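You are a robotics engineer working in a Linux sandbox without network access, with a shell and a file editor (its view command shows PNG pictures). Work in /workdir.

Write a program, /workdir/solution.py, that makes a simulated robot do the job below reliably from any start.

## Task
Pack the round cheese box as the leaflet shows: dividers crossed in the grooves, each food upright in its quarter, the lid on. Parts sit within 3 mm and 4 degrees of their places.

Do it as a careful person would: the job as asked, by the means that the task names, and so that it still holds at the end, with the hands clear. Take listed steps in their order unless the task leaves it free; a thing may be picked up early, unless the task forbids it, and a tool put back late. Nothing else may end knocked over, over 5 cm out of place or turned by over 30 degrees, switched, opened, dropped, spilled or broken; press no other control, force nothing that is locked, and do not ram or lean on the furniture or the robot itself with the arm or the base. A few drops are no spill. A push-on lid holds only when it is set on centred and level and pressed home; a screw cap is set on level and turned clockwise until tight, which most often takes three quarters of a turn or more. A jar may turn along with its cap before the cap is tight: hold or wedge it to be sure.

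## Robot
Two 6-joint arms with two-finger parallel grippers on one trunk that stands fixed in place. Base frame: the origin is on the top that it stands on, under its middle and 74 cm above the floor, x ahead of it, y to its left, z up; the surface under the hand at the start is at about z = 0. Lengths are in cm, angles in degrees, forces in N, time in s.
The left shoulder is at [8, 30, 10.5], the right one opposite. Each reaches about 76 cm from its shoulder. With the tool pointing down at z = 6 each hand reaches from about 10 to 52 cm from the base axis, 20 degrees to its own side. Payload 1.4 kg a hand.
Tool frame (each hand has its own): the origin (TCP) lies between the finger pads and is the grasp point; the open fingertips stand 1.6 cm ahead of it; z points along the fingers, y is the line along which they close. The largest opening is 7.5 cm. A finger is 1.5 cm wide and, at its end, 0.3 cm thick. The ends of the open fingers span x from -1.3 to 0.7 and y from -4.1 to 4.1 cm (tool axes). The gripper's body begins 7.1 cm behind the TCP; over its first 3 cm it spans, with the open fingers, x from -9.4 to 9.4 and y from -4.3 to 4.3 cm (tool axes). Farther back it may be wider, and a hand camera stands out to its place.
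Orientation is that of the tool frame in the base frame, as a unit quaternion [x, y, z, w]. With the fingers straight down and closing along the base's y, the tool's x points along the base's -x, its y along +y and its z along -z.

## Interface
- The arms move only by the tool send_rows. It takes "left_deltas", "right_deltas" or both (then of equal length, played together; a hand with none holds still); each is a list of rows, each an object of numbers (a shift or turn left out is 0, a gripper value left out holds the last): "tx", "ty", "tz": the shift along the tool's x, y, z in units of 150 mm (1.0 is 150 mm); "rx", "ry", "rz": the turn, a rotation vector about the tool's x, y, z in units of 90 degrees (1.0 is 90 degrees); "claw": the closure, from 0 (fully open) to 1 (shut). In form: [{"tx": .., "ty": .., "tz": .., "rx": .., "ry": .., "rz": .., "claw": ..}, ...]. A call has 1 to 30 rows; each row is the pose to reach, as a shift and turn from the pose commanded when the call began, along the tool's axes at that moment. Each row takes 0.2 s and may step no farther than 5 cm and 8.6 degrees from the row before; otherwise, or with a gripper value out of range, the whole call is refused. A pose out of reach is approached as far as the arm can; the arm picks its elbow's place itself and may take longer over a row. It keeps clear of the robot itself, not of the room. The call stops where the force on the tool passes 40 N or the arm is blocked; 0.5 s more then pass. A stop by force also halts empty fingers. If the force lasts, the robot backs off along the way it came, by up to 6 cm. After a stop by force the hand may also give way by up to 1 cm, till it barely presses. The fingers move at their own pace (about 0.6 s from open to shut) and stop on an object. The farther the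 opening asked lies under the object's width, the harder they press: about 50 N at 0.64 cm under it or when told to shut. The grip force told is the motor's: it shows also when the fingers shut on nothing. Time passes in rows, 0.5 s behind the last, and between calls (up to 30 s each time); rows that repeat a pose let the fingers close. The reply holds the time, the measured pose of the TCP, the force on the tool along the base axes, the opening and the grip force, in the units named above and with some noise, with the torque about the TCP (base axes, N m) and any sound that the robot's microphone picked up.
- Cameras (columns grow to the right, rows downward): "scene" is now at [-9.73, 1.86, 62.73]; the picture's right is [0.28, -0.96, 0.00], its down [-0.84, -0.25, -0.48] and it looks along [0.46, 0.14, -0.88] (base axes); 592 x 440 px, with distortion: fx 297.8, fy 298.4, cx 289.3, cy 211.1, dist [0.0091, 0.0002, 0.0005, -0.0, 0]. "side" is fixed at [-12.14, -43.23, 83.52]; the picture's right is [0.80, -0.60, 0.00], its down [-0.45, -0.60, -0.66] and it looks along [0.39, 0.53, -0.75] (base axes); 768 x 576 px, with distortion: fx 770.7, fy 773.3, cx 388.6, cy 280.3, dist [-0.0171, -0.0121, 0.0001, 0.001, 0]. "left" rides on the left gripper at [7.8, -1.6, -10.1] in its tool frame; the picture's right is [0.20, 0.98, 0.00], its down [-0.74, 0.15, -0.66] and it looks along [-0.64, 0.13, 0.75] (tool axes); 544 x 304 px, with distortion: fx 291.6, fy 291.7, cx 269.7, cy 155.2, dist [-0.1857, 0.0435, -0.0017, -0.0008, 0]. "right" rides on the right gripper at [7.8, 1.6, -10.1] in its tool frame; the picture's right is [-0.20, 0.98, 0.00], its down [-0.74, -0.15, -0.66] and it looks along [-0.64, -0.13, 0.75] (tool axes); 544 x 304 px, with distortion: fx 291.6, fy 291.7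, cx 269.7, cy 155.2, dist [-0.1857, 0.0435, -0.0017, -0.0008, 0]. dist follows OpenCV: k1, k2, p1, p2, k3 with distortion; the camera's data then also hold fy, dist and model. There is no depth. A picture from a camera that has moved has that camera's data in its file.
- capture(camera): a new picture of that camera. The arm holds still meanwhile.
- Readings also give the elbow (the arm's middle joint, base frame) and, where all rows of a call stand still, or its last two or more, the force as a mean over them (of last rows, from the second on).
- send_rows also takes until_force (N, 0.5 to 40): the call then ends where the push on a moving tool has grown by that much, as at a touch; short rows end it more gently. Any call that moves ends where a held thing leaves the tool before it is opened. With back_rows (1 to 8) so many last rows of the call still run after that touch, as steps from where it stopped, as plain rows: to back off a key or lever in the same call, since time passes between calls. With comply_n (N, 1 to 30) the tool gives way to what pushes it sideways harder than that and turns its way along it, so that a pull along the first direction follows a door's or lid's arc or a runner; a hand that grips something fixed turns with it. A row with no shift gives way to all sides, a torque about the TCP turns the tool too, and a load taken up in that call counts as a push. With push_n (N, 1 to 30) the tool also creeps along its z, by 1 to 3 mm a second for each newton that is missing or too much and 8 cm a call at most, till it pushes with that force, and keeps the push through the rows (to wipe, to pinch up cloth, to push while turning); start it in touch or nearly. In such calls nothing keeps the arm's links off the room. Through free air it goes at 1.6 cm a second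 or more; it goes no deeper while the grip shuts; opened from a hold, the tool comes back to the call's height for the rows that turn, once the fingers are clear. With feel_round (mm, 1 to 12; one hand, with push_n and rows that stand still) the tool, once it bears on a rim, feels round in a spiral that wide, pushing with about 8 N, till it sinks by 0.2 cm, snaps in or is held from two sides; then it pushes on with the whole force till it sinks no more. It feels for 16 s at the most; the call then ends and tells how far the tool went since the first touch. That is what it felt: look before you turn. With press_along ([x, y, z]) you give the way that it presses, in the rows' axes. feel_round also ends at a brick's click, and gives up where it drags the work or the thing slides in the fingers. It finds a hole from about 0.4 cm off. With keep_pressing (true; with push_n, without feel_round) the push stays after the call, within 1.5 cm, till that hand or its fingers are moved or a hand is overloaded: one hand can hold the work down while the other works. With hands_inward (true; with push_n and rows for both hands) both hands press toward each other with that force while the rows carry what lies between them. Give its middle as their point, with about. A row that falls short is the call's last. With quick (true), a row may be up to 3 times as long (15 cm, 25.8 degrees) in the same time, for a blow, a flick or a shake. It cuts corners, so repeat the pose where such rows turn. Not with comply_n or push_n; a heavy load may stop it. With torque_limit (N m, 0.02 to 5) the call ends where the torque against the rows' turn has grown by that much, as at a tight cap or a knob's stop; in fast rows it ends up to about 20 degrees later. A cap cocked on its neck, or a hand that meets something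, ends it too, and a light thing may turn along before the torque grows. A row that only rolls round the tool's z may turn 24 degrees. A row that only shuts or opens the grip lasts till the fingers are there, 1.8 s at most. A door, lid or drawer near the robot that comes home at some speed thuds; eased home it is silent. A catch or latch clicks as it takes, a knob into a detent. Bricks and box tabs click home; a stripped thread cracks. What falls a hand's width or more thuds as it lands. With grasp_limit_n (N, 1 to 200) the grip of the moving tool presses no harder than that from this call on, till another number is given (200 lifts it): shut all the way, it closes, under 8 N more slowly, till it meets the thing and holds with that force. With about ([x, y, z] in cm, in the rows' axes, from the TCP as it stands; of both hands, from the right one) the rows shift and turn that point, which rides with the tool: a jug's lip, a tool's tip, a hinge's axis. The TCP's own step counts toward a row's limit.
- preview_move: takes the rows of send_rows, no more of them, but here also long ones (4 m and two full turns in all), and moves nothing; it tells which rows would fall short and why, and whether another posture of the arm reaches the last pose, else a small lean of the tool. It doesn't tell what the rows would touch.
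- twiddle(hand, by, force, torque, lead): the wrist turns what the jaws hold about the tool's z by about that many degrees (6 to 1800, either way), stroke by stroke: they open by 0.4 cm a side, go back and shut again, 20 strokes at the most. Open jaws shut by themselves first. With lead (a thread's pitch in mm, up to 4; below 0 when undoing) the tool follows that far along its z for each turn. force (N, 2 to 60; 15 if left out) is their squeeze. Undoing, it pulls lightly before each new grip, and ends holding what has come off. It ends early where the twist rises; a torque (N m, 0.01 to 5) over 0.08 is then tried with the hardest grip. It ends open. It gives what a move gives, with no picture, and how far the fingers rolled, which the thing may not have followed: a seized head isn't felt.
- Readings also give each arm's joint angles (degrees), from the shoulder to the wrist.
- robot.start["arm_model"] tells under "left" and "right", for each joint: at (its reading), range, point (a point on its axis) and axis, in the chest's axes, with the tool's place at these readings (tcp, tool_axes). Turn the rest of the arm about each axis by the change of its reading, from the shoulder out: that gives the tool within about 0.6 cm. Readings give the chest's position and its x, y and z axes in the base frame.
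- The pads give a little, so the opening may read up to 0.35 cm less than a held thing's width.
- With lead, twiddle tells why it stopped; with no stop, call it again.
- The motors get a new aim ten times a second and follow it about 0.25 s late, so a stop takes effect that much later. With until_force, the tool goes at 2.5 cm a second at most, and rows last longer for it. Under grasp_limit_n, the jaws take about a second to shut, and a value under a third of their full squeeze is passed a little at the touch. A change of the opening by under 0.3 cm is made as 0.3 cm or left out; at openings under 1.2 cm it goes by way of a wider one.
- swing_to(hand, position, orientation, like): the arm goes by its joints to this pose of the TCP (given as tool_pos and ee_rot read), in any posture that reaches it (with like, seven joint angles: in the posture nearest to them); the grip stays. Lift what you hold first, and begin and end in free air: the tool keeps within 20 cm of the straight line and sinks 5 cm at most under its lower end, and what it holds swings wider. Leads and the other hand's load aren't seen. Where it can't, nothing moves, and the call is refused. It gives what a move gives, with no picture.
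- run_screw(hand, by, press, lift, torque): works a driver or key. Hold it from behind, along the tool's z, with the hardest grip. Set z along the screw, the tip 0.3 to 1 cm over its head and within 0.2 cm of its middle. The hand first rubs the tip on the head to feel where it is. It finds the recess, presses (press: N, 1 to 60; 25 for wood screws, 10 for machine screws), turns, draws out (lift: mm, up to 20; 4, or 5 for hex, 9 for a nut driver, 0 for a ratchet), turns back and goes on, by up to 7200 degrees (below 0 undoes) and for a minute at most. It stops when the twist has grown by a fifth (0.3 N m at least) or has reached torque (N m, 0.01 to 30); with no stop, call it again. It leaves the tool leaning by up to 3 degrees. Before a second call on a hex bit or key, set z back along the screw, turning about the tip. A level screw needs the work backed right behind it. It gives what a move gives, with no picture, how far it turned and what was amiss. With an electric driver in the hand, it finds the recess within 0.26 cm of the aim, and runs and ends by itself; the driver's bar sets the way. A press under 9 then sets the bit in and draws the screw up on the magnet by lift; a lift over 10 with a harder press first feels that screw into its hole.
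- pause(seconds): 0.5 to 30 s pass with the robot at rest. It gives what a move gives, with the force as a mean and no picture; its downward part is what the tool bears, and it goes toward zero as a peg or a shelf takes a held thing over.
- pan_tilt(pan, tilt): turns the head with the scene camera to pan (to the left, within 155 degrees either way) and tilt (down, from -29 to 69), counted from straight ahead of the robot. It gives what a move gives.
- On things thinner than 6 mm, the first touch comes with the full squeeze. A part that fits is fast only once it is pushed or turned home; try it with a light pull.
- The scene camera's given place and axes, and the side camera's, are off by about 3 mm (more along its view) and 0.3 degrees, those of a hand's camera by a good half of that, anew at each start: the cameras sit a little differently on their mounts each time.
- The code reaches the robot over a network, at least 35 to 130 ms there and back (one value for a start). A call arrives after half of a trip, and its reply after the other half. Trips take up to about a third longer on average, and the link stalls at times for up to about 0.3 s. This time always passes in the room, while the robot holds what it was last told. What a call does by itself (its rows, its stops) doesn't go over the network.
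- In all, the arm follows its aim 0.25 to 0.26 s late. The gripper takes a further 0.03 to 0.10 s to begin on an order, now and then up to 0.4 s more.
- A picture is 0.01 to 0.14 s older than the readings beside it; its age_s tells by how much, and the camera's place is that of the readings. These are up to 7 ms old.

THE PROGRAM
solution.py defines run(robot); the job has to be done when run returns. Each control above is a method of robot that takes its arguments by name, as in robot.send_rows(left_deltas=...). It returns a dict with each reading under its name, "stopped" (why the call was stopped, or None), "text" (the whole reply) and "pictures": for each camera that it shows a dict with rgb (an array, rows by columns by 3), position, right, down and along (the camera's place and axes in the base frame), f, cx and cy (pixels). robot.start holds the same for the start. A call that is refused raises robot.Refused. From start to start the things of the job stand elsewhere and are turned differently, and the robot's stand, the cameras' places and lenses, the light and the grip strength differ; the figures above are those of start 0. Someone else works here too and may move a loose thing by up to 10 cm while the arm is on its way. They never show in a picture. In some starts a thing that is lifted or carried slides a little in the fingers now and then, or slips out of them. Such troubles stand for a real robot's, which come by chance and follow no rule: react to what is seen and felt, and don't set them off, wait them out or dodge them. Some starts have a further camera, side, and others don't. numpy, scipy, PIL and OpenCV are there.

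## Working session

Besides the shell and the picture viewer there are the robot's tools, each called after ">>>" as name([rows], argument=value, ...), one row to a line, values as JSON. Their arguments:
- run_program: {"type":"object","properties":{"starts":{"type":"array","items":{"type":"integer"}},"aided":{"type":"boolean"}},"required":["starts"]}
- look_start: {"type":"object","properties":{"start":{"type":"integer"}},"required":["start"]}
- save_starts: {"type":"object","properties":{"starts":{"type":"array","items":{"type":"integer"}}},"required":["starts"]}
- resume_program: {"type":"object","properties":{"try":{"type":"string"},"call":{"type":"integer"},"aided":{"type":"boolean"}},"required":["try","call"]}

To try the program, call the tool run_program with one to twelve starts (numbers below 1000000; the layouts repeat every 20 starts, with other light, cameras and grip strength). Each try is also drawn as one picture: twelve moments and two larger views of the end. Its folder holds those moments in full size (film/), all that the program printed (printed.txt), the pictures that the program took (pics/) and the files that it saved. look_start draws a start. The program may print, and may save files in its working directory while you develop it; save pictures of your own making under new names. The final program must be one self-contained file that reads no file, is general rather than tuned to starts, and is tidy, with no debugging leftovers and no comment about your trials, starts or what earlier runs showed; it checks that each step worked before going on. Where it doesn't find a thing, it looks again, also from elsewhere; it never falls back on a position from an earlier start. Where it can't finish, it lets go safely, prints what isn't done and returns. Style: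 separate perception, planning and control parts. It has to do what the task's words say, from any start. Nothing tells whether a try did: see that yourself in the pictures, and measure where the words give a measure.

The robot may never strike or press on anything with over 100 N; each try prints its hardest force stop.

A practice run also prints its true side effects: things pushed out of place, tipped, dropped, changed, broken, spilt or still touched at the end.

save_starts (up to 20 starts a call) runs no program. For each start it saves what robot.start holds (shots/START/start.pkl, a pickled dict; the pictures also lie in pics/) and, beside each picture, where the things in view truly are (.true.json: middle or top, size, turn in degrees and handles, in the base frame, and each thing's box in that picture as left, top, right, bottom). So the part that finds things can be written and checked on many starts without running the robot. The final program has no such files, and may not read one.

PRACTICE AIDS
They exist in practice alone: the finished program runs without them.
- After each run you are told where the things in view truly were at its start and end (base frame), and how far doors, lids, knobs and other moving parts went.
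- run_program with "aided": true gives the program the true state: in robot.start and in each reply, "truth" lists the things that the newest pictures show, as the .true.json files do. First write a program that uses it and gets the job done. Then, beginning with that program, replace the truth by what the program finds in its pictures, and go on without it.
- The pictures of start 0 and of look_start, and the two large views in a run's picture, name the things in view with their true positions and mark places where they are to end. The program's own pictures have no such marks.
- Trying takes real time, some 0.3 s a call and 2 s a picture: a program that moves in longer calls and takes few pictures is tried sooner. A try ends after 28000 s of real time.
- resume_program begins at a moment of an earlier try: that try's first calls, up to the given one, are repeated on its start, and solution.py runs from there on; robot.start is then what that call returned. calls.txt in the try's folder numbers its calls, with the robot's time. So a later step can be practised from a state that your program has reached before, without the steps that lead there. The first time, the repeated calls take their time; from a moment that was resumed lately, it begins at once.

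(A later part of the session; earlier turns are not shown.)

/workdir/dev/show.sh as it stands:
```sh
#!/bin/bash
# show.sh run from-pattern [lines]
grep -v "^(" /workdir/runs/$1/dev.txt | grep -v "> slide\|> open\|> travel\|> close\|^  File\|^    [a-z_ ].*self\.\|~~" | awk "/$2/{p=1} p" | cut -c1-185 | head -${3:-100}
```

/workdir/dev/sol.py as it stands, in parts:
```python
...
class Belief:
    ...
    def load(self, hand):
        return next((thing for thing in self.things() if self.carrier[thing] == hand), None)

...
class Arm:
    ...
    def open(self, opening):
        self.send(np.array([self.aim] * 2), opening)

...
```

```bash
cd /workdir/src; cat p2_perception.py | sed -n 1,330p
```

```text
# ======================================================================================
# Perception: finding a shape in one picture
# ======================================================================================

TONE_MIX = np.array([[0.3, 1, 0], [0.55, -1, 1], [0.15, 0, -1]], np.float32)
GAMMA = 2.4

Fit = namedtuple("Fit", "pose information pull edges_seen edges_found colour")


class View:
    """One picture, with its lens and a mask of the pixels that the robot itself doesn't cover."""

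    def __init__(self, camera, picture):
        self.camera, self.read_pose = camera, read_camera(picture)
        self.pose = self.read_pose  # until the belief has corrected it
        self.focal = np.array([picture["f"], picture.get("fy", picture["f"])])
        self.centre = np.array([picture["cx"], picture["cy"]])
        self.distortion = picture.get("dist", np.zeros(5))
        rgb = picture["rgb"].astype(np.float32)
        self.light = cv2.GaussianBlur(((rgb + 14) / 128) ** GAMMA, (0, 0), 0.6)
        tone = np.log(cv2.GaussianBlur(rgb, (0, 0), 0.6) + 20) @ TONE_MIX
        wood = tone[::4, ::4][(tone[::4, ::4] > (4.2, 0.1, 0.2)).all(-1)]
        self.tone = tone - (np.median(wood, 0) if len(wood) > 200 else np.float32((5.0, 0.2, 0.3)))
        self.burnt = cv2.blur((rgb[..., [1, 0, 1]] > 246).astype(np.float32), (3, 3))
        self.free = np.zeros(rgb.shape[:2], np.uint8)
        self.free[2:-2, 2:-2] = 1

    def project(self, T, points):
        q = apply(T, points)
        depth = np.maximum(q[..., 2], 0.5)
        x, y = q[..., 0] / depth, q[..., 1] / depth
        k1, k2, p1, p2, k3 = self.distortion
        r2 = np.minimum(x * x + y * y, 4)
        k = 1 + r2 * (k1 + r2 * (k2 + r2 * k3))
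        return np.stack([x * k + 2 * p1 * x * y + p2 * (r2 + 2 * x * x),
                         y * k + p1 * (r2 + 2 * y * y) + 2 * p2 * x * y], -1) * self.focal + self.centre

    @staticmethod
    def sample(image, pixels, mode=cv2.INTER_LINEAR):
        flat = pixels.reshape(-1, 2).astype(np.float32)
        rows = np.resize(flat, (len(flat) // 1024 + 1, 1024, 2))
        values = cv2.remap(image, rows, None, mode).reshape((-1,) + image.shape[2:])
        return values[:len(flat)].reshape(pixels.shape[:-1] + image.shape[2:])

    def shows(self, pixels):
        return self.sample(self.free, pixels, cv2.INTER_NEAREST) > 0

    def hide(self, T, points, margin=4):
        """Mask the convex hull of the points, if they lie before the camera."""
        if apply(T, points)[:, 2].min() > 0.5:
            hull = cv2.convexHull(np.round(self.project(T, points)).astype(np.int32))
            cv2.fillConvexPoly(self.free, hull, 0)
            cv2.polylines(self.free, [hull], True, 0, 2 * margin)

    def looks(self, thing, T):
        """The edges and patches of the thing at the pose T in the camera's frame."""
        return tuple(thing.looks(invert(T)[:3, 3], (self.pose @ T)[2, :3]))

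    def normals(self, T, edges):
        """Where the edges lie in the picture, and the unit vectors across them."""
        pixels = self.project(T, edges[:, :3])
        along = self.project(T, edges[:, :3] + 0.01 * edges[:, 3:6]) - pixels
        across = self.project(T, edges[:, :3] + 0.01 * edges[:, 6:9]) - pixels
        normal = unit(along[..., ::-1] * (-1, 1))
        return pixels, normal * np.where(dot(normal, across) < 0, -1, 1)[..., None]


def edge_strength(step, change):
    return np.where(change.any(-1), dot(step, change), np.linalg.norm(step, axis=-1))


def mean_seen(values, seen, unseen=0.25):
    """The mean over the last axis, drawn towards a middling value where little is seen."""
    weights = np.where(seen, 1, 0.35)
    return (np.where(seen, values, unseen) * weights).sum(-1) / np.maximum(weights.sum(-1), 1e-6)


def edge_score(view, T, edges, span, clear=True):
    pixels, normal = view.normals(T, edges)
    step = view.sample(view.tone, pixels + span * normal) - view.sample(view.tone, pixels - span * normal)
    return mean_seen(np.clip(edge_strength(step, edges[:, 9:]) / 0.2, -0.5, 1), view.shows(pixels) & clear)


def colour_match(view, T, patches):
    pixels = view.project(T, patches[:, :3])
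    off = (view.sample(view.tone, pixels) - patches[:, 3:6]) / patches[:, 6:]
    off = np.where((off < 0) & (view.sample(view.burnt, pixels) > 0.3), 0, off)
    return np.exp(-dot(off, off) / 4), view.shows(pixels)


def thinned(rows, count):
    return rows[::max(1, round(len(rows) / count))]


def match_edges(view, T, edges, reach):
    """Look across each edge for the nearest clear step of tone; gives pixels, normals and weights."""
    pixels, normal = view.normals(T, edges)
    offsets = np.arange(-reach - 1.5, reach + 1.6, 0.5)
    line = pixels[:, None] + offsets[:, None] * normal[:, None]
    light = sum(view.sample(view.light, line + k * normal[:, None, ::-1] * (-1, 1)) for k in (-1.2, 0, 1.2))
    profile = light / (light.mean(1, keepdims=True) + 1e-4) @ TONE_MIX / GAMMA
    strength = edge_strength(profile[:, 4:] - profile[:, :-4], edges[:, None, 9:])
    before, at, after, offsets = strength[:, :-2], strength[:, 1:-1], strength[:, 2:], offsets[3:-3]
    peaks = (at >= before) & (at > after) & view.shows(line[:, 3:-3])
    appeal = peaks * np.sqrt(np.maximum(at, 0)) * np.exp(-0.5 * (offsets / reach) ** 2)
    best = np.arange(len(edges)), appeal.argmax(1)
    shift = offsets[best[1]] + 0.25 * (before - after)[best] / np.minimum((before - 2 * at + after)[best], -1e-6)
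    weight = np.clip((at[best] - 0.025) / 0.08, 0, 1) * (appeal[best] > 0)
    return pixels + (shift * (weight > 0))[:, None] * normal, normal, weight


class Search:
    """Finds a thing near its expected pose in the camera's frame.

    spread is the covariance of that pose, as a twist in the thing's frame. unblocked tells
    which of some points in that frame no other thing hides.
    """

    def __init__(self, view, thing, expected, spread, unblocked):
        self.view, self.thing, self.unblocked = view, thing, unblocked
        self.expected, self.spread, self.root = expected, spread, np.linalg.cholesky(spread)
        points = view.looks(thing, expected)[0][:, :3]
        pixels = view.project(self.pose_at(np.vstack([np.zeros(6), self.root.T])), points)
        self.in_view = view.shows(pixels[0])
        self.in_view[self.in_view] = unblocked(points[self.in_view])
        self.blur = np.sqrt(np.median(((pixels[1:] - pixels[0]) ** 2).sum((0, 2))))  # in pixels

    def pose_at(self, x):
        return self.expected @ twist(x)

    def model(self, T):
        return [rows[self.unblocked(rows[:, :3])] for rows in self.view.looks(self.thing, T)]

    def rough(self, random):
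        """A likely twist, by sampling ever closer round the best poses so far."""
        edges, patches = self.model(self.expected)
        edges, root, blur = thinned(edges, 90), self.root, self.blur
        best, step = np.zeros((1, 6)), 1.4
        while step * blur > 2.5:
            draws = best[random.integers(len(best), size=700)] + step * random.standard_normal((700, 6))
            draws = np.vstack([best, draws])
            T = self.pose_at(draws @ root.T)
            score = (edge_score(self.view, T, edges, np.clip(step * blur / 5, 1.5, 4))
                     + 0.6 * mean_seen(*colour_match(self.view, T, patches)) - 0.004 * dot(draws, draws))
            best, step = draws[np.argsort(-score)[:12]], step * 0.45
        return root @ best[0]

    def refine(self, x):
        """Fit the edges robustly, starting from the twist x."""
        view, prior = self.view, np.linalg.inv(self.spread)
        for reach in (5, 4, 3, 2, 2):
            edges, patches = self.model(self.pose_at(x))
            edges = edges[view.shows(view.project(self.pose_at(x), edges[:, :3]))]
            if len(edges) < 12:
                return None
            target, normal, weight = match_edges(view, self.pose_at(x), edges, reach)
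            nudged = self.pose_at(x) @ twist(np.vstack([np.zeros(6), 1e-3 * np.eye(6)]))
            offsets = dot(view.project(nudged, edges[:, :3]) - target, normal)
            residual, J, step = offsets[0], (offsets[1:] - offsets[0]).T / 1e-3, np.zeros(6)
            for scale in np.geomspace(reach, max(0.6, reach / 5), 8):
                weighted = J.T * weight / (1 + ((residual + J @ step) / scale) ** 2) ** 2 / max(1, scale) ** 2
                step = -np.linalg.solve(weighted @ J + prior, weighted @ residual + prior @ x)
            x, residual = untwist(twist(x) @ twist(step)), residual + J @ step
        match, seen = colour_match(view, self.pose_at(x), patches)
        return Fit(self.pose_at(x), weighted @ J, -weighted @ residual, len(edges),
                   np.mean(np.minimum(2 * weight, 1) * (np.abs(residual) < 1)),
                   match[seen].mean() if seen.sum() > 2 else np.nan)

    def run(self, random, least_share=0.3):
        """The best fit, or None if too little of the thing is in view to judge."""
        if self.in_view.sum() < 16 or self.in_view.mean() < least_share:
            return None
        unmoved = self.refine(np.zeros(6))
        moved = [self.refine(x) for x in (self.rough(random), self.rough(random)) if x.any()]
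        return max(filter(None, [unmoved, *moved]), default=None,
                   key=lambda fit: fit_merit(fit) + 0.04 * (fit is unmoved))


def fit_merit(fit):
    return fit.edges_found + 0.5 * np.nan_to_num(fit.colour, nan=0.4)


def is_sound(fit):
    return fit is not None and fit.edges_found > 0.45 and not fit.colour < 0.3


def scan(view, thing, posture, spots, count):
    """The likeliest of the spots for the thing to rest on, as level poses."""
    world, eye = invert(view.pose), view.pose[:3, 3]
    spots = spots[view.shows(view.project(world, spots + Z))]
    if not len(spots):
        return []
    away = pose(about(Z, heading(spots - eye) - 90), spots)
    typical_eye = np.median(apply(invert(away), eye[None]), 0)
    shortlist = []
    for turn in pose(about(Z, np.array(posture.yaws))):
        edges, patches = thing.looks(apply(invert(turn @ posture.pose), typical_eye)[0], posture.pose[2, :3])
        T = world @ away @ turn @ posture.pose
        colour = mean_seen(*colour_match(view, T, patches), unseen=0.1)
        keep = np.argsort(-colour)[:3000 // len(posture.yaws)]
        span = max(1.6, 0.25 * view.focal[0] / np.linalg.norm(typical_eye))
        shortlist.append((away[keep] @ turn, colour[keep] + edge_score(view, T[keep], thinned(edges, 80), span)))
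    T, scores = map(np.concatenate, zip(*shortlist))
    T, found = T[np.argsort(-scores)], []
    while len(T) and len(found) < count:
        found.append(T[0])
        apart = np.linalg.norm(T[:, :3, 3] - T[0, :3, 3], axis=1) > 2.5
        T = T[apart | (T[:, :3, 0] @ T[0, :3, 0] < 0.5)]
    return found


def find_table_end(view):
    """The y at which the table ends on the right, where a wall may stand."""
    x, y = np.meshgrid(np.arange(20, 56, 2), np.arange(-43, -75, -0.5), indexing="ij")
    pixels = view.project(invert(view.pose), np.stack([x, y, 0 * x], -1))
    wood = (np.abs(view.sample(view.tone, pixels)[..., 1:]) < (0.07, 0.12)).all(-1) & view.shows(pixels)
    return np.percentile(np.where(wood, y, y.max()).min(1), 15)


def find_trays(view):
    """The trays on the table, and their bare spots as rows of x, y and free radius."""
    cell = 0.5
    x, y = np.meshgrid(np.arange(0, 60, cell), np.arange(-50, 80, cell), indexing="ij")
    pixels = view.project(invert(view.pose), np.stack([x, y, 0 * x + Tray.rim_height], -1))
    tone = view.sample(view.tone, pixels)
    blue = ((tone[..., 1] < -0.15) & (tone[..., 2] < -0.2) & view.shows(pixels)).astype(np.uint8)
    count, labels = cv2.connectedComponents(cv2.morphologyEx(blue, cv2.MORPH_OPEN, np.ones((2, 2), np.uint8)))
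    trays = [Tray(np.c_[x[labels == k], y[labels == k]]) for k in range(1, count) if (labels == k).sum() > 240]
    room = cv2.distanceTransform(blue, cv2.DIST_L2, 5) * cell
    return trays, np.stack([x, y, room], -1)[room > 0]


# ======================================================================================
# Perception: the belief about where everything truly is
# ======================================================================================

FREE = np.inf
NUDGED = np.array([0.5, 0.5, 0, 0, 0, 2])        # how far a resting thing may have been pushed, in level axes
WEDGED = np.array([0.03, 0.03, 0.3, 1, 1, 0.2])  # how far a divider or the lid may stand proud of its seat
SLIPPED = np.array([0.2, 0, 0.6, 0, 5, 0])       # how far a held thing may have slid, in the tool's axes


class Belief:
    """An extended Kalman filter over the things' poses and the errors of the arms and cameras.

    The arms' readings are off by degrees, so each picture of a thing also calibrates the arm
    that took it. A thing's pose is kept relative to its carrier: the table (None), the box or
    a hand. Methods that take x work on a stack of states, which gives their derivatives.
    """

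    PLAY = np.array([0.08, 0.08, 0.1, 0.15, 0.25, 0.25])  # joint errors that change as the arm moves

    def __init__(self, start, linkages):
        self.linkages = linkages
        self.mean, self.cov, self.slots = np.zeros(0), np.zeros((0, 0)), {}
        self.carrier, self.anchor, self.lost, self.dropped = {}, {}, set(), set()
        self.lost_at = {}  # where each thing was when it was lost, until it is held again
        self.trays, self.racks = [], []
        self.table_end = find_table_end(View("right", start["pictures"]["right"]))
        self.reading = {hand: read_tool(start, hand) for hand in HANDS}
        self.opening = {hand: start[hand + "_grip_width"] for hand in HANDS}
        self.head = read_camera(start["pictures"]["scene"])
        self.reset("scene", [0.3, 0.3, 0.5, 0.3, 0.3, 0.3])
        for hand in HANDS:
            self.reset((hand, "offset"), [1, 1, 1.2, 2, 3, 3.5])
            self.reset((hand, "flex"), [0.01, 0.1, 0.15, 0.4, 0.6, 0.3], [0, 0.1, 0.2, 0.6, 1, 0.5])
            self.reset((hand, "play"), self.PLAY)
            self.reset((hand, "shift"), [1, 1, 1])
            self.reset((hand, "mount"), [0.17, 0.17, 0.2, 0.2, 0.2, 0.2])

    @contextmanager
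    def supposing(self):
        """Whatever is changed within this block is undone at its end."""
        saved = {name: copy(value) for name, value in vars(self).items()}
        try:
            yield
        finally:
            vars(self).update(saved)

    def reset(self, key, sigma, mean=0.0):
        if key not in self.slots:
            self.slots[key] = slice(len(self.mean), len(self.mean) + len(sigma))
            self.mean, self.cov = np.pad(self.mean, (0, len(sigma))), np.pad(self.cov, (0, len(sigma)))
        slot = self.slots[key]
        self.mean[slot], self.cov[slot], self.cov[:, slot] = mean, 0, 0
        self.loosen(key, sigma)

    def loosen(self, key, sigma):
        self.cov[self.slots[key], self.slots[key]] += np.diag(np.square(sigma))

    def spread(self, thing, sigma):
        """As a covariance in the thing's frame, errors given in the axes of its hand, or else in level axes."""
        T = self.place(thing)
        if self.carrier[thing] in HANDS:
            frame = invert(T) @ self.tool(self.carrier[thing])
        else:
            frame = invert(T) @ pose(p=thing.middle(T))
        root = untwist(frame @ twist(1e-3 * np.diag(sigma)) @ invert(frame)) / 1e-3
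        return root.T @ root

    def unsettle(self, thing, sigma):
        self.cov[self.slots[thing], self.slots[thing]] += self.spread(thing, sigma)

    def value(self, key, x):
        return (self.mean if x is None else x)[..., self.slots[key]]

    def note_reading(self, hand, reading):
        step = untwist(invert(self.reading[hand]) @ reading)
        kept = np.exp(-(np.linalg.norm(step[:3]) + np.linalg.norm(step[3:]) / 3) / 12)
        slot = self.slots[hand, "play"]
        self.mean[slot] *= kept
        self.cov[slot] *= kept
        self.cov[:, slot] *= kept
        self.loosen((hand, "play"), self.PLAY * np.sqrt(1 - kept ** 2))
        self.reading[hand] = reading

    def tool(self, hand, x=None, reading=None):
        """The true pose of the tool."""
        T = self.reading[hand] if reading is None else reading
        errors = (self.value((hand, "offset"), x) + self.value((hand, "play"), x)
                  + self.value((hand, "flex"), x) * self.linkages[hand].gravity(T))
        return pose(p=self.value((hand, "shift"), x)) @ self.linkages[hand].turned(T, errors)

    def reading_for(self, hand, target, rounds=4):
        """What the arm reads when its tool truly is at the target."""
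        reading = target
        for _ in range(rounds):
            reading = reading @ invert(self.tool(hand, reading=reading)) @ target
        return reading
```

```bash
cd /workdir/dev; ./show.sh 028_start185 "pack_food goat" 130 | cut -c1-170 | sed -n 30,110p; grep -h "PACKED" /workdir/runs/028*/dev.txt | grep -v "PACKED [AB] \|lid" | cut -c1-130 | head -60
```

```text
     #214 t440 r 4 rows   rd [29.63 13.46 10.08]y70.4 p27.8 r-0.1 F [2 2 1] w 4.03 9.4  
    > settle [30.60 12.05 9.43]y72.4 p24.6 r0.2 0.15
      settled [-0.06 -0.00 -0.33] [0.2 0.3 0.2]
    PIC 81 right #215
      obs box ok n185 q0.87 c0.97 off [0.02 0.15 0.03] [-0.1 0.0 -0.2] est [33.55 9.27 2.79] tilt0.2 yaw-100.0 TRUE [33.3 9.4 2.8] yaw-100.0
      obs goat ok n46 q0.80 c0.67 off [-0.01 0.03 0.01] [-0.0 -1.0 0.0] est [-3.30 -3.47 7.30] tilt0.3 err [-0.04 -0.03 0.01] tilt1
     #216 t442 r 9 rows   rd [30.05 13.42 5.89]y70.2 p28.5 r-0.2 F [-0 1 1] w 4.03 9.3  
    PIC 82 right #217
      obs box ok n178 q0.76 c0.86 off [-0.00 -0.03 0.02] [-0.2 0.0 0.0] est [33.55 9.28 2.79] tilt0.2 yaw-100.0 TRUE [33.3 9.4 2.8] yaw-100.0
    > settle [30.60 12.04 4.25]y72.4 p24.5 r0.2 0.06
      #218 t444 r 2 rows   rd [29.88 13.45 5.46]y70.4 p28.2 r-0.2 F [-0 -1 -0] w 4.03 9.0  
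      #219 t445 r 2 rows   rd [29.88 13.45 5.46]y70.4 p28.2 r-0.2 F [0 -0 0] w 4.03 9.0  
      #220 t446 r 2 rows   rd [29.87 13.50 5.08]y70.2 p27.6 r0.2 F [-3 -4 -2] w 4.03 9.1  
      #221 t447 r 2 rows   rd [29.94 13.57 5.09]y70.5 p28.1 r0.0 F [2 3 -0] w 4.03 9.0  
      #222 t448 r 2 rows   rd [29.81 13.49 5.14]y70.5 p27.9 r-0.0 F [3 5 0] w 4.03 9.0  
      settled [-0.02 0.02 -0.11] [-0.1 0.2 -0.1]
    > stand goat box 0.5
     > let_go goat box
       #223 t449 r 2 rows  0.38 rd [29.82 13.49 5.11]y70.5 p27.9 r0.1 F [2 2 1] w 4.62 0.1  
       #224 t451 r 6 rows   rd [29.72 13.48 9.79]y70.5 p28.1 r0.1 F [0 -0 -1] w 4.62 0.0  
    PIC 83 right #225
      obs box ok n215 q0.93 c0.92 off [-0.10 -0.17 0.01] [-0.2 0.0 0.1] est [33.55 9.28 2.79] tilt0.2 yaw-100.0 TRUE [33.4 9.4 2.8] yaw-100.0
      obs goat ok n45 q0.62 c0.82 off [0.10 -0.10 -0.06] [0.1 0.1 0.0] est [-3.27 -3.16 2.25] tilt0.0 err [-0.16 -0.06 -0.04] tilt0
  PACKED goat [0.09 0.00 0.01] est [-3.27 -3.16 2.25] tilt0.0 err [-0.16 -0.06 -0.04] tilt0
  > inspect
    #226 t458 r 28 rows   rd [29.59 -29.80 31.06]y-4.3 p53.4 r3.2 F [1 1 1] w 4.62 0.1  
    #227 t463 l 23 rows  0.0 rd [38.75 46.90 13.49]y68.1 p10.0 r-6.3 F [4 2 2] w 7.5 0.1  
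    #228 t468 l 22 rows  0.0 rd [31.18 7.61 12.34]y32.6 p3.9 r-1.1 F [-0 1 0] w 7.5 0.0  
   PIC 84 left #229
     obs box ok n265 q0.90 c0.95 off [0.06 -0.03 0.00] [-0.1 -0.1 -0.2] est [33.55 9.28 2.79] tilt0.2 yaw-100.0 TRUE [33.4 9.4 2.8] yaw-100.0
     obs cheddar ok n35 q0.69 c0.75 off [-0.00 -0.06 -0.05] [0.0 -0.1 0.0] est [3.19 3.18 2.36] tilt0.0 err [0.00 -0.01 -0.05] tilt0
     obs crackers ok n55 q0.78 c0.83 off [-0.00 -0.02 0.02] [-0.0 -0.0 -0.0] est [-3.21 3.28 2.53] tilt0.1 err [-0.09 -0.02 -0.08] tilt0
     obs goat ok n51 q0.80 c0.70 off [0.11 -0.07 -0.19] [0.0 0.3 0.0] est [-3.27 -3.14 2.25] tilt0.0 err [-0.16 -0.04 -0.04] tilt0
    #230 t474 l 18 rows  0.0 rd [31.13 10.10 12.17]y-37.9 p6.1 r-2.0 F [2 -2 1] w 7.5 0.1  
   PIC 85 left #231
     obs box ok n252 q0.91 c0.93 off [0.07 0.01 -0.01] [-0.1 -0.1 -0.2] est [33.55 9.28 2.79] tilt0.2 yaw-100.0 TRUE [33.4 9.4 2.8] yaw-100.0
     obs cheddar ok n31 q0.90 c0.78 off [-0.05 -0.04 0.01] [0.1 0.0 -0.0] est [3.20 3.18 2.36] tilt0.0 err [0.00 -0.01 -0.06] tilt0
     obs crackers ok n61 q0.79 c0.81 off [-0.02 0.01 0.05] [0.0 -0.1 -0.0] est [-3.21 3.28 2.53] tilt0.1 err [-0.09 -0.02 -0.08] tilt0
     obs goat ok n56 q0.73 c0.70 off [-0.08 -0.10 -0.15] [0.2 -0.0 -0.0] est [-3.23 -3.13 2.26] tilt0.0 err [-0.12 -0.04 -0.03] tilt0
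    #232 t478 l 17 rows  0.0 rd [33.45 11.52 12.06]y-107.8 p6.9 r-0.2 F [-1 2 -2] w 7.5 0.1  
   PIC 86 left #233
     obs box ok n267 q0.94 c0.91 off [0.06 -0.02 -0.00] [-0.1 -0.2 -0.2] est [33.55 9.28 2.79] tilt0.2 yaw-100.0 TRUE [33.4 9.4 2.8] yaw-100.0
     obs cheddar ok n32 q0.94 c0.81 off [0.16 0.00 -0.18] [0.0 -0.0 0.0] est [3.19 3.19 2.35] tilt0.0 err [0.00 -0.01 -0.06] tilt0
     obs crackers ok n98 q0.79 c0.79 off [-0.00 0.02 0.07] [0.1 -0.1 -0.0] est [-3.21 3.28 2.54] tilt0.1 err [-0.09 -0.02 -0.08] tilt0
     obs goat ok n61 q0.82 c0.69 off [-0.07 -0.03 -0.10] [-0.2 -0.4 -0.0] est [-3.22 -3.13 2.26] tilt0.0 err [-0.11 -0.03 -0.03] tilt0
 > pack_food jar
  > pack jar
   > pick jar
     #234 t487 l 25 rows   rd [33.13 54.35 13.73]y5.4 p12.7 r3.4 F [-1 -2 -2] w 7.5 0.2  
     #235 t493 l 24 rows   rd [-6.46 68.82 15.22]y107.3 p21.7 r-1.2 F [1 -6 -4] w 7.5 0.2  
    > take jar right [-0.95 0.00 4.47]y0.0 p20.0 r0.0  4.108665216954504
      #236 t496 r 15 rows  0.0 rd [31.39 -9.53 9.58]y34.6 p23.8 r0.2 F [-0 -2 -0] w 7.5 0.1  
     PIC 87 right #237
       obs jar ok n101 q0.94 c0.95 off [-0.07 0.07 0.08] [0.1 -0.1 0.0] est [19.38 2.38 2.58] tilt0.2 err [-0.01 0.08 -0.03] tilt0
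     > check_room  
      #238 t498 r 3 rows  0.2293333333333334 rd [31.33 -9.50 7.68]y34.9 p23.2 r0.3 F [-1 -2 2] w 6.01 0.0  
     PIC 88 right #239
       obs jar ok n101 q0.92 c0.96 off [-0.05 0.06 0.05] [-0.0 -0.1 -0.0] est [19.37 2.38 2.58] tilt0.2 err [-0.02 0.08 -0.03] tilt0
     > settle [31.76 -10.78 7.10]y36.6 p20.0 r-0.0 0.19999999999999996
       #240 t500 r 2 rows   rd [31.34 -9.64 7.59]y34.7 p23.1 r0.3 F [1 1 0] w 5.7 0.1  
       settled [0.05 0.06 -0.04] [0.0 0.0 -0.2]
      #241 t501 r 6 rows   rd [31.23 -9.66 5.46]y34.6 p23.1 r0.4 F [-1 0 1] w 5.7 0.0  
     > settle [31.76 -10.78 4.90]y36.6 p20.0 r-0.0 0.13
       settled [-0.08 0.05 0.04] [-0.1 -0.0 -0.1]
      #242 t504 r 7 rows {'grasp_limit_n': 7} 1.0 rd [31.11 -9.70 5.19]y34.6 p22.8 r0.4 F [0 -0 0] w 4.03 8.0  
      #243 t505 r 1 rows   rd [31.11 -9.70 5.19]y34.6 p22.8 r0.4 F [-1 0 -0] w 4.03 8.4  
    #244 t508 r 10 rows   rd [30.96 -9.91 12.87]y34.6 p22.1 r0.3 F [-0 -1 -2] w 4.03 8.7  
   PIC 89 right #245
     obs jar ok n78 q0.91 c0.90 off [-0.02 0.02 0.02] [-0.4 -0.5 0.0] est [19.48 2.13 10.22] tilt0.7 err [0.03 0.15 0.01] tilt1
   > place_food jar [0.00 0.00 0.00]y-45.0 p0.0 r180.0
    > carry jar [29.77 6.64 0.50]y-145.0 p0.1 r179.9 box
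      #246 t512 r 14 rows   rd [28.02 7.17 13.30]y32.7 p22.4 r1.5 F [-0 -2 -1] w 4.03 9.0  
     PIC 90 right #247
       obs box ok n173 q0.87 c0.92 off [-0.06 -0.10 0.05] [0.1 0.1 -0.6] est [33.55 9.28 2.79] tilt0.2 yaw-100.0 TRUE [33.4 9.4 2.8] yaw-100.0
       obs jar ok n77 q0.87 c0.88 off [-0.03 0.04 0.02] [-0.1 -0.3 0.0] est [3.49 -3.26 10.41] tilt0.6 err [-0.03 0.01 0.12] tilt1
     #248 t514 r 4 rows   rd [28.06 7.42 10.61]y32.1 p22.6 r2.1 F [-1 -1 -1] w 4.03 8.6  
    > settle [28.89 6.01 10.16]y34.9 p19.6 r0.1 0.15
      settled [-0.05 -0.03 -0.31] [0.0 0.3 0.2]
    PIC 91 right #249
      obs box ok n210 q0.83 c0.90 off [-0.01 -0.06 0.01] [0.1 0.1 -0.8] est [33.55 9.28 2.79] tilt0.2 yaw-100.0 TRUE [33.4 9.4 2.8] yaw-100.0
      obs jar ok n78 q0.90 c0.88 off [-0.02 0.02 0.01] [-0.2 -0.3 0.0] est [3.27 -3.31 7.69] tilt0.3 err [0.05 0.01 0.10] tilt0
  PACKED cheddar [0.22 0.00 0.00] est [3.11 3.08 2.36] tilt0.0 err [-0.06 -0.05 -0.04] tilt0
  PACKED cheddar [0.10 0.00 0.01] est [3.15 3.26 2.36] tilt0.0 err [-0.03 0.02 -0.04] tilt0
  PACKED crackers [0.03 0.00 0.00] est [-3.23 3.22 2.53] tilt0.0 err [0.00 -0.05 -0.07] tilt0
  PACKED goat [0.09 -0.00 0.01] est [-3.20 -3.18 2.25] tilt0.0 err [-0.13 -0.03 -0.04] tilt0
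  PACKED jar [0.15 0.01 0.01] est [3.20 -3.11 2.64] tilt0.0 err [0.06 0.06 -0.06] tilt0
  PACKED cheddar [0.04 0.00 0.01] est [3.25 3.29 2.36] tilt0.0 err [-0.02 0.04 -0.04] tilt0
  PACKED crackers [0.03 0.00 0.02] est [-3.25 3.22 2.53] tilt0.0 err [-0.02 0.05 -0.07] tilt0
  PACKED goat [0.08 0.00 0.00] est [-3.22 -3.32 2.25] tilt0.0 err [-0.05 0.02 -0.05] tilt0
  PACKED jar [0.08 0.01 0.01] est [3.32 -3.28 2.64] tilt0.0 err [-0.03 -0.01 -0.06] tilt0
  PACKED cheddar [0.14 0.00 0.00] est [3.14 3.17 2.36] tilt0.0 err [-0.02 0.08 -0.04] tilt0
  PACKED crackers [0.07 0.00 0.01] est [-3.26 3.18 2.53] tilt0.0 err [-0.07 0.04 -0.07] tilt0
  PACKED goat [0.03 0.00 0.01] est [-3.28 -3.23 2.25] tilt0.0 err [0.08 0.09 -0.04] tilt0
  PACKED goat [0.08 0.00 0.02] est [-3.26 -3.17 2.25] tilt0.0 err [0.12 0.13 -0.04] tilt0
  PACKED jar [0.02 0.01 0.01] est [3.23 -3.25 2.64] tilt0.0 err [-0.00 0.18 -0.06] tilt0
  PACKED cheddar [0.14 0.00 0.01] est [3.27 3.11 2.36] tilt0.0 err [0.07 0.01 -0.05] tilt0
  PACKED cheddar [0.07 0.00 0.01] est [3.18 3.25 2.36] tilt0.0 err [0.01 -0.05 -0.05] tilt0
  PACKED crackers [0.03 0.00 0.02] est [-3.23 3.28 2.53] tilt0.0 err [-0.11 -0.02 -0.08] tilt0
  PACKED goat [0.09 0.00 0.01] est [-3.27 -3.16 2.25] tilt0.0 err [-0.16 -0.06 -0.04] tilt0
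  PACKED jar [0.10 0.01 0.01] est [3.16 -3.20 2.64] tilt0.0 err [-0.06 0.09 -0.05] tilt0
  PACKED cheddar [0.04 0.00 0.00] est [3.22 3.22 2.36] tilt0.0 err [0.16 -0.02 -0.04] tilt0
  PACKED crackers [0.07 0.01 0.01] est [-3.32 3.26 2.53] tilt0.0 err [0.02 -0.10 -0.07] tilt0
  PACKED goat [0.24 0.00 0.04] est [-3.43 -3.09 2.25] tilt0.0 err [-0.17 -0.05 -0.04] tilt0
  PACKED jar [0.10 0.00 0.01] est [3.26 -3.15 2.64] tilt0.0 err [0.12 0.02 -0.06] tilt0
  PACKED cheddar [0.16 0.00 0.01] est [3.15 3.13 2.36] tilt0.0 err [-0.02 -0.09 -0.04] tilt0
  PACKED crackers [0.03 0.00 0.01] est [-3.25 3.28 2.53] tilt0.0 err [-0.01 0.00 -0.07] tilt0
  PACKED goat [0.09 0.00 0.02] est [-3.17 -3.21 2.25] tilt0.0 err [0.09 0.05 -0.04] tilt0
  PACKED jar [0.17 0.00 0.01] est [3.23 -3.09 2.64] tilt0.0 err [-0.07 -0.02 -0.06] tilt0
  PACKED cheddar [0.08 0.00 0.00] est [3.30 3.20 2.36] tilt0.0 err [0.14 -0.15 -0.03] tilt0
  PACKED crackers [0.05 0.01 0.01] est [-3.26 3.30 2.53] tilt0.0 err [0.06 0.02 -0.07] tilt0
  PACKED goat [0.04 0.01 0.00] est [-3.29 -3.24 2.26] tilt0.0 err [-0.13 -0.00 -0.04] tilt0
  PACKED jar [0.18 0.01 0.01] est [3.16 -3.09 2.64] tilt0.0 err [0.01 -0.05 -0.06] tilt0
  PACKED cheddar [0.13 -0.00 0.01] est [3.19 3.13 2.36] tilt0.0 err [-0.05 0.07 -0.05] tilt0
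  PACKED cheddar [0.12 0.00 0.00] est [3.13 3.24 2.36] tilt0.0 err [0.01 0.01 -0.05] tilt0
  PACKED crackers [0.02 0.00 0.01] est [-3.26 3.27 2.53] tilt0.0 err [0.02 -0.04 -0.08] tilt0
  PACKED goat [0.08 0.00 0.00] est [-3.29 -3.18 2.25] tilt0.0 err [-0.15 -0.03 -0.03] tilt0
  PACKED jar [0.04 0.01 0.01] est [3.22 -3.23 2.64] tilt0.0 err [-0.06 0.10 -0.04] tilt0
  PACKED cheddar [0.20 -0.00 0.01] est [3.20 3.06 2.36] tilt0.0 err [-0.01 -0.07 -0.05] tilt0
  PACKED crackers [0.05 0.00 0.01] est [-3.27 3.30 2.53] tilt0.0 err [-0.00 -0.08 -0.08] tilt0
  PACKED goat [0.06 0.00 0.03] est [-3.20 -3.21 2.25] tilt0.0 err [-0.17 -0.01 -0.04] tilt0
  PACKED goat [0.03 0.00 0.00] est [-3.23 -3.23 2.25] tilt0.0 err [0.02 -0.01 -0.04] tilt0
  PACKED jar [0.17 0.01 0.00] est [3.28 -3.08 2.64] tilt0.0 err [-0.01 -0.00 -0.05] tilt0
  PACKED jar [0.07 0.01 0.00] est [3.19 -3.23 2.64] tilt0.0 err [0.02 0.13 -0.05] tilt0
  PACKED cheddar [0.11 -0.00 0.01] est [3.17 3.18 2.36] tilt0.0 err [-0.01 -0.05 -0.04] tilt0
  PACKED crackers [0.13 0.01 0.01] est [-3.38 3.27 2.53] tilt0.0 err [-0.01 0.03 -0.07] tilt0
  PACKED goat [0.04 0.00 0.00] est [-3.22 -3.27 2.25] tilt0.0 err [-0.15 0.06 -0.04] tilt0
  PACKED jar [0.07 0.01 0.00] est [3.18 -3.25 2.64] tilt0.0 err [0.03 0.04 -0.05] tilt0
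  PACKED cheddar [0.12 0.00 0.00] est [3.13 3.23 2.36] tilt0.0 err [-0.06 -0.00 -0.05] tilt0
  PACKED crackers [0.05 0.00 0.01] est [-3.30 3.26 2.53] tilt0.0 err [-0.06 0.07 -0.07] tilt0
  PACKED goat [0.03 0.00 0.01] est [-3.25 -3.28 2.25] tilt0.0 err [0.06 0.04 -0.04] tilt0
  PACKED jar [0.27 0.01 0.00] est [3.02 -3.10 2.65] tilt0.0 err [-0.01 0.08 -0.06] tilt0
  PACKED jar [0.06 0.01 0.01] est [3.20 -3.21 2.64] tilt0.0 err [-0.01 0.08 -0.06] tilt0
  PACKED cheddar [0.23 -0.00 0.00] est [3.10 3.08 2.36] tilt0.0 err [-0.12 -0.02 -0.04] tilt0
  PACKED cheddar [0.14 0.00 0.00] est [3.11 3.21 2.36] tilt0.0 err [-0.12 0.01 -0.04] tilt0
  PACKED crackers [0.07 0.00 0.00] est [-3.19 3.22 2.53] tilt0.0 err [-0.08 0.01 -0.08] tilt0
  PACKED goat [0.05 0.00 0.03] est [-3.23 -3.21 2.25] tilt0.0 err [-0.00 -0.00 -0.04] tilt0
  PACKED jar [0.08 0.00 0.00] est [3.17 -3.25 2.64] tilt0.0 err [-0.11 0.19 -0.05] tilt0
```

```bash
cd /workdir/dev; python fin.py 018 024 028 > /tmp/fin.txt; python - <<'E'
import re,numpy as np
d={}
for l in open('/tmp/fin.txt'):
    for k,x,y,z in re.findall(r'(\w+) (-?[\d.]+),(-?[\d.]+),(-?[\d.]+)/',l):
        if abs(float(z))<.15 and np.hypot(float(x),float(y))<1: d.setdefault(k,[]).append((float(x),float(y)))
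for k,v in d.items():
    v=np.array(v);r=np.hypot(*v.T);print(k,len(v),'mean',v.mean(0).round(3),'sd',v.std(0).round(3),'top',np.sort(r)[-5:].round(2))
E
python - <<'E'
import pickle
log=pickle.load(open('/workdir/runs/028_start185/log.pkl','rb'))
t=log[0][2]['truth']
print(t if not isinstance(t,dict) else {k:(v[:3] if isinstance(v,list) else v) for k,v in t.items()})
E
```

```text
A 36 mean [-0.018  0.023] sd [0.06  0.058] top [0.14 0.14 0.14 0.14 0.22]
B 35 mean [0.006 0.038] sd [0.041 0.078] top [0.14 0.14 0.14 0.2  0.2 ]
ch 35 mean [-0.049 -0.043] sd [0.082 0.064] top [0.17 0.17 0.17 0.24 0.25]
cr 35 mean [0.029 0.005] sd [0.083 0.069] top [0.16 0.17 0.17 0.19 0.21]
go 34 mean [0.044 0.04 ] sd [0.107 0.069] top [0.21 0.21 0.22 0.22 0.29]
ja 34 mean [-0.032  0.04 ] sd [0.072 0.09 ] top [0.17 0.21 0.21 0.22 0.23]
li 34 mean [-0.041  0.011] sd [0.065 0.073] top [0.14 0.14 0.14 0.15 0.2 ]
[{'name': 'round cheese box', 'centre': [33.3, 9.4, 2.8], 'size': [17.4, 17.4, 5.6], 'yaw': -100.0, 'tilt': 0, 'foot_top_z': [0.0, 5.6]}, {'name': 'notched divider', 'centre': [40.2, -14.5, 2.6], 'size': [16.4, 0.4, 4.4], 'yaw': -85.0, 'tilt': 0, 'foot_top_z': [0.4, 4.8]}, {'name': 'notched divider', 'centre': [44.6, -14.1, 2.6], 'size': [16.4, 0.4, 4.4], 'yaw': -85.0, 'tilt': 180, 'foot_top_z': [0.4, 4.8]}, {'name': 'waxed cheddar truckle', 'centre': [24.4, -20.8, 2.3], 'size': [4.6, 4.6, 3.8], 'yaw': -85.0, 'tilt': 0, 'foot_top_z': [0.4, 4.2]}, {'name': 'cracker stack', 'centre': [23.6, -10.8, 2.5], 'size': [4.3, 4.3, 4.1], 'yaw': -85.0, 'tilt': 0, 'foot_top_z': [0.4, 4.5]}, {'name': 'herb goat cheese', 'centre': [33.1, -20.1, 2.2], 'size': [4.2, 4.2, 3.6], 'yaw': -85.0, 'tilt': 0, 'foot_top_z': [0.4, 4.0]}, {'name': 'fig chutney jar', 'centre': [32.3, -10.1, 2.6], 'size': [4.2, 4.2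, 4.3], 'yaw': -85.0, 'tilt': 0, 'foot_top_z': [0.4, 4.7]}, {'name': 'round box lid', 'centre': [33.3, 36.2, 2.4], 'size': [18.4, 18.4, 4.0], 'yaw': -95.0, 'tilt': 0, 'foot_top_z': [0.4, 4.4]}, {'name': 'lid tray', 'centre': [33.3, 36.2, 0.6], 'size': [22.0, 28.0, 1.1], 'yaw': -95.0, 'tilt': 0, 'foot_top_z': [0.0, 1.1]}, {'name': 'picnic tray', 'centre': [33.5, -15.0, 1.0], 'size': [22.0, 28.0, 2.0], 'yaw': -85.0, 'tilt': 0, 'foot_top_z': [0.0, 2.0]}, {'name': 'picnic cheese box leaflet', 'centre': [61.9, 10.2, 13.3], 'size': [42.0, 19.3, 26.5], 'yaw': -91.0, 'tilt': 0, 'foot_top_z': [0.0, 26.5]}]
```

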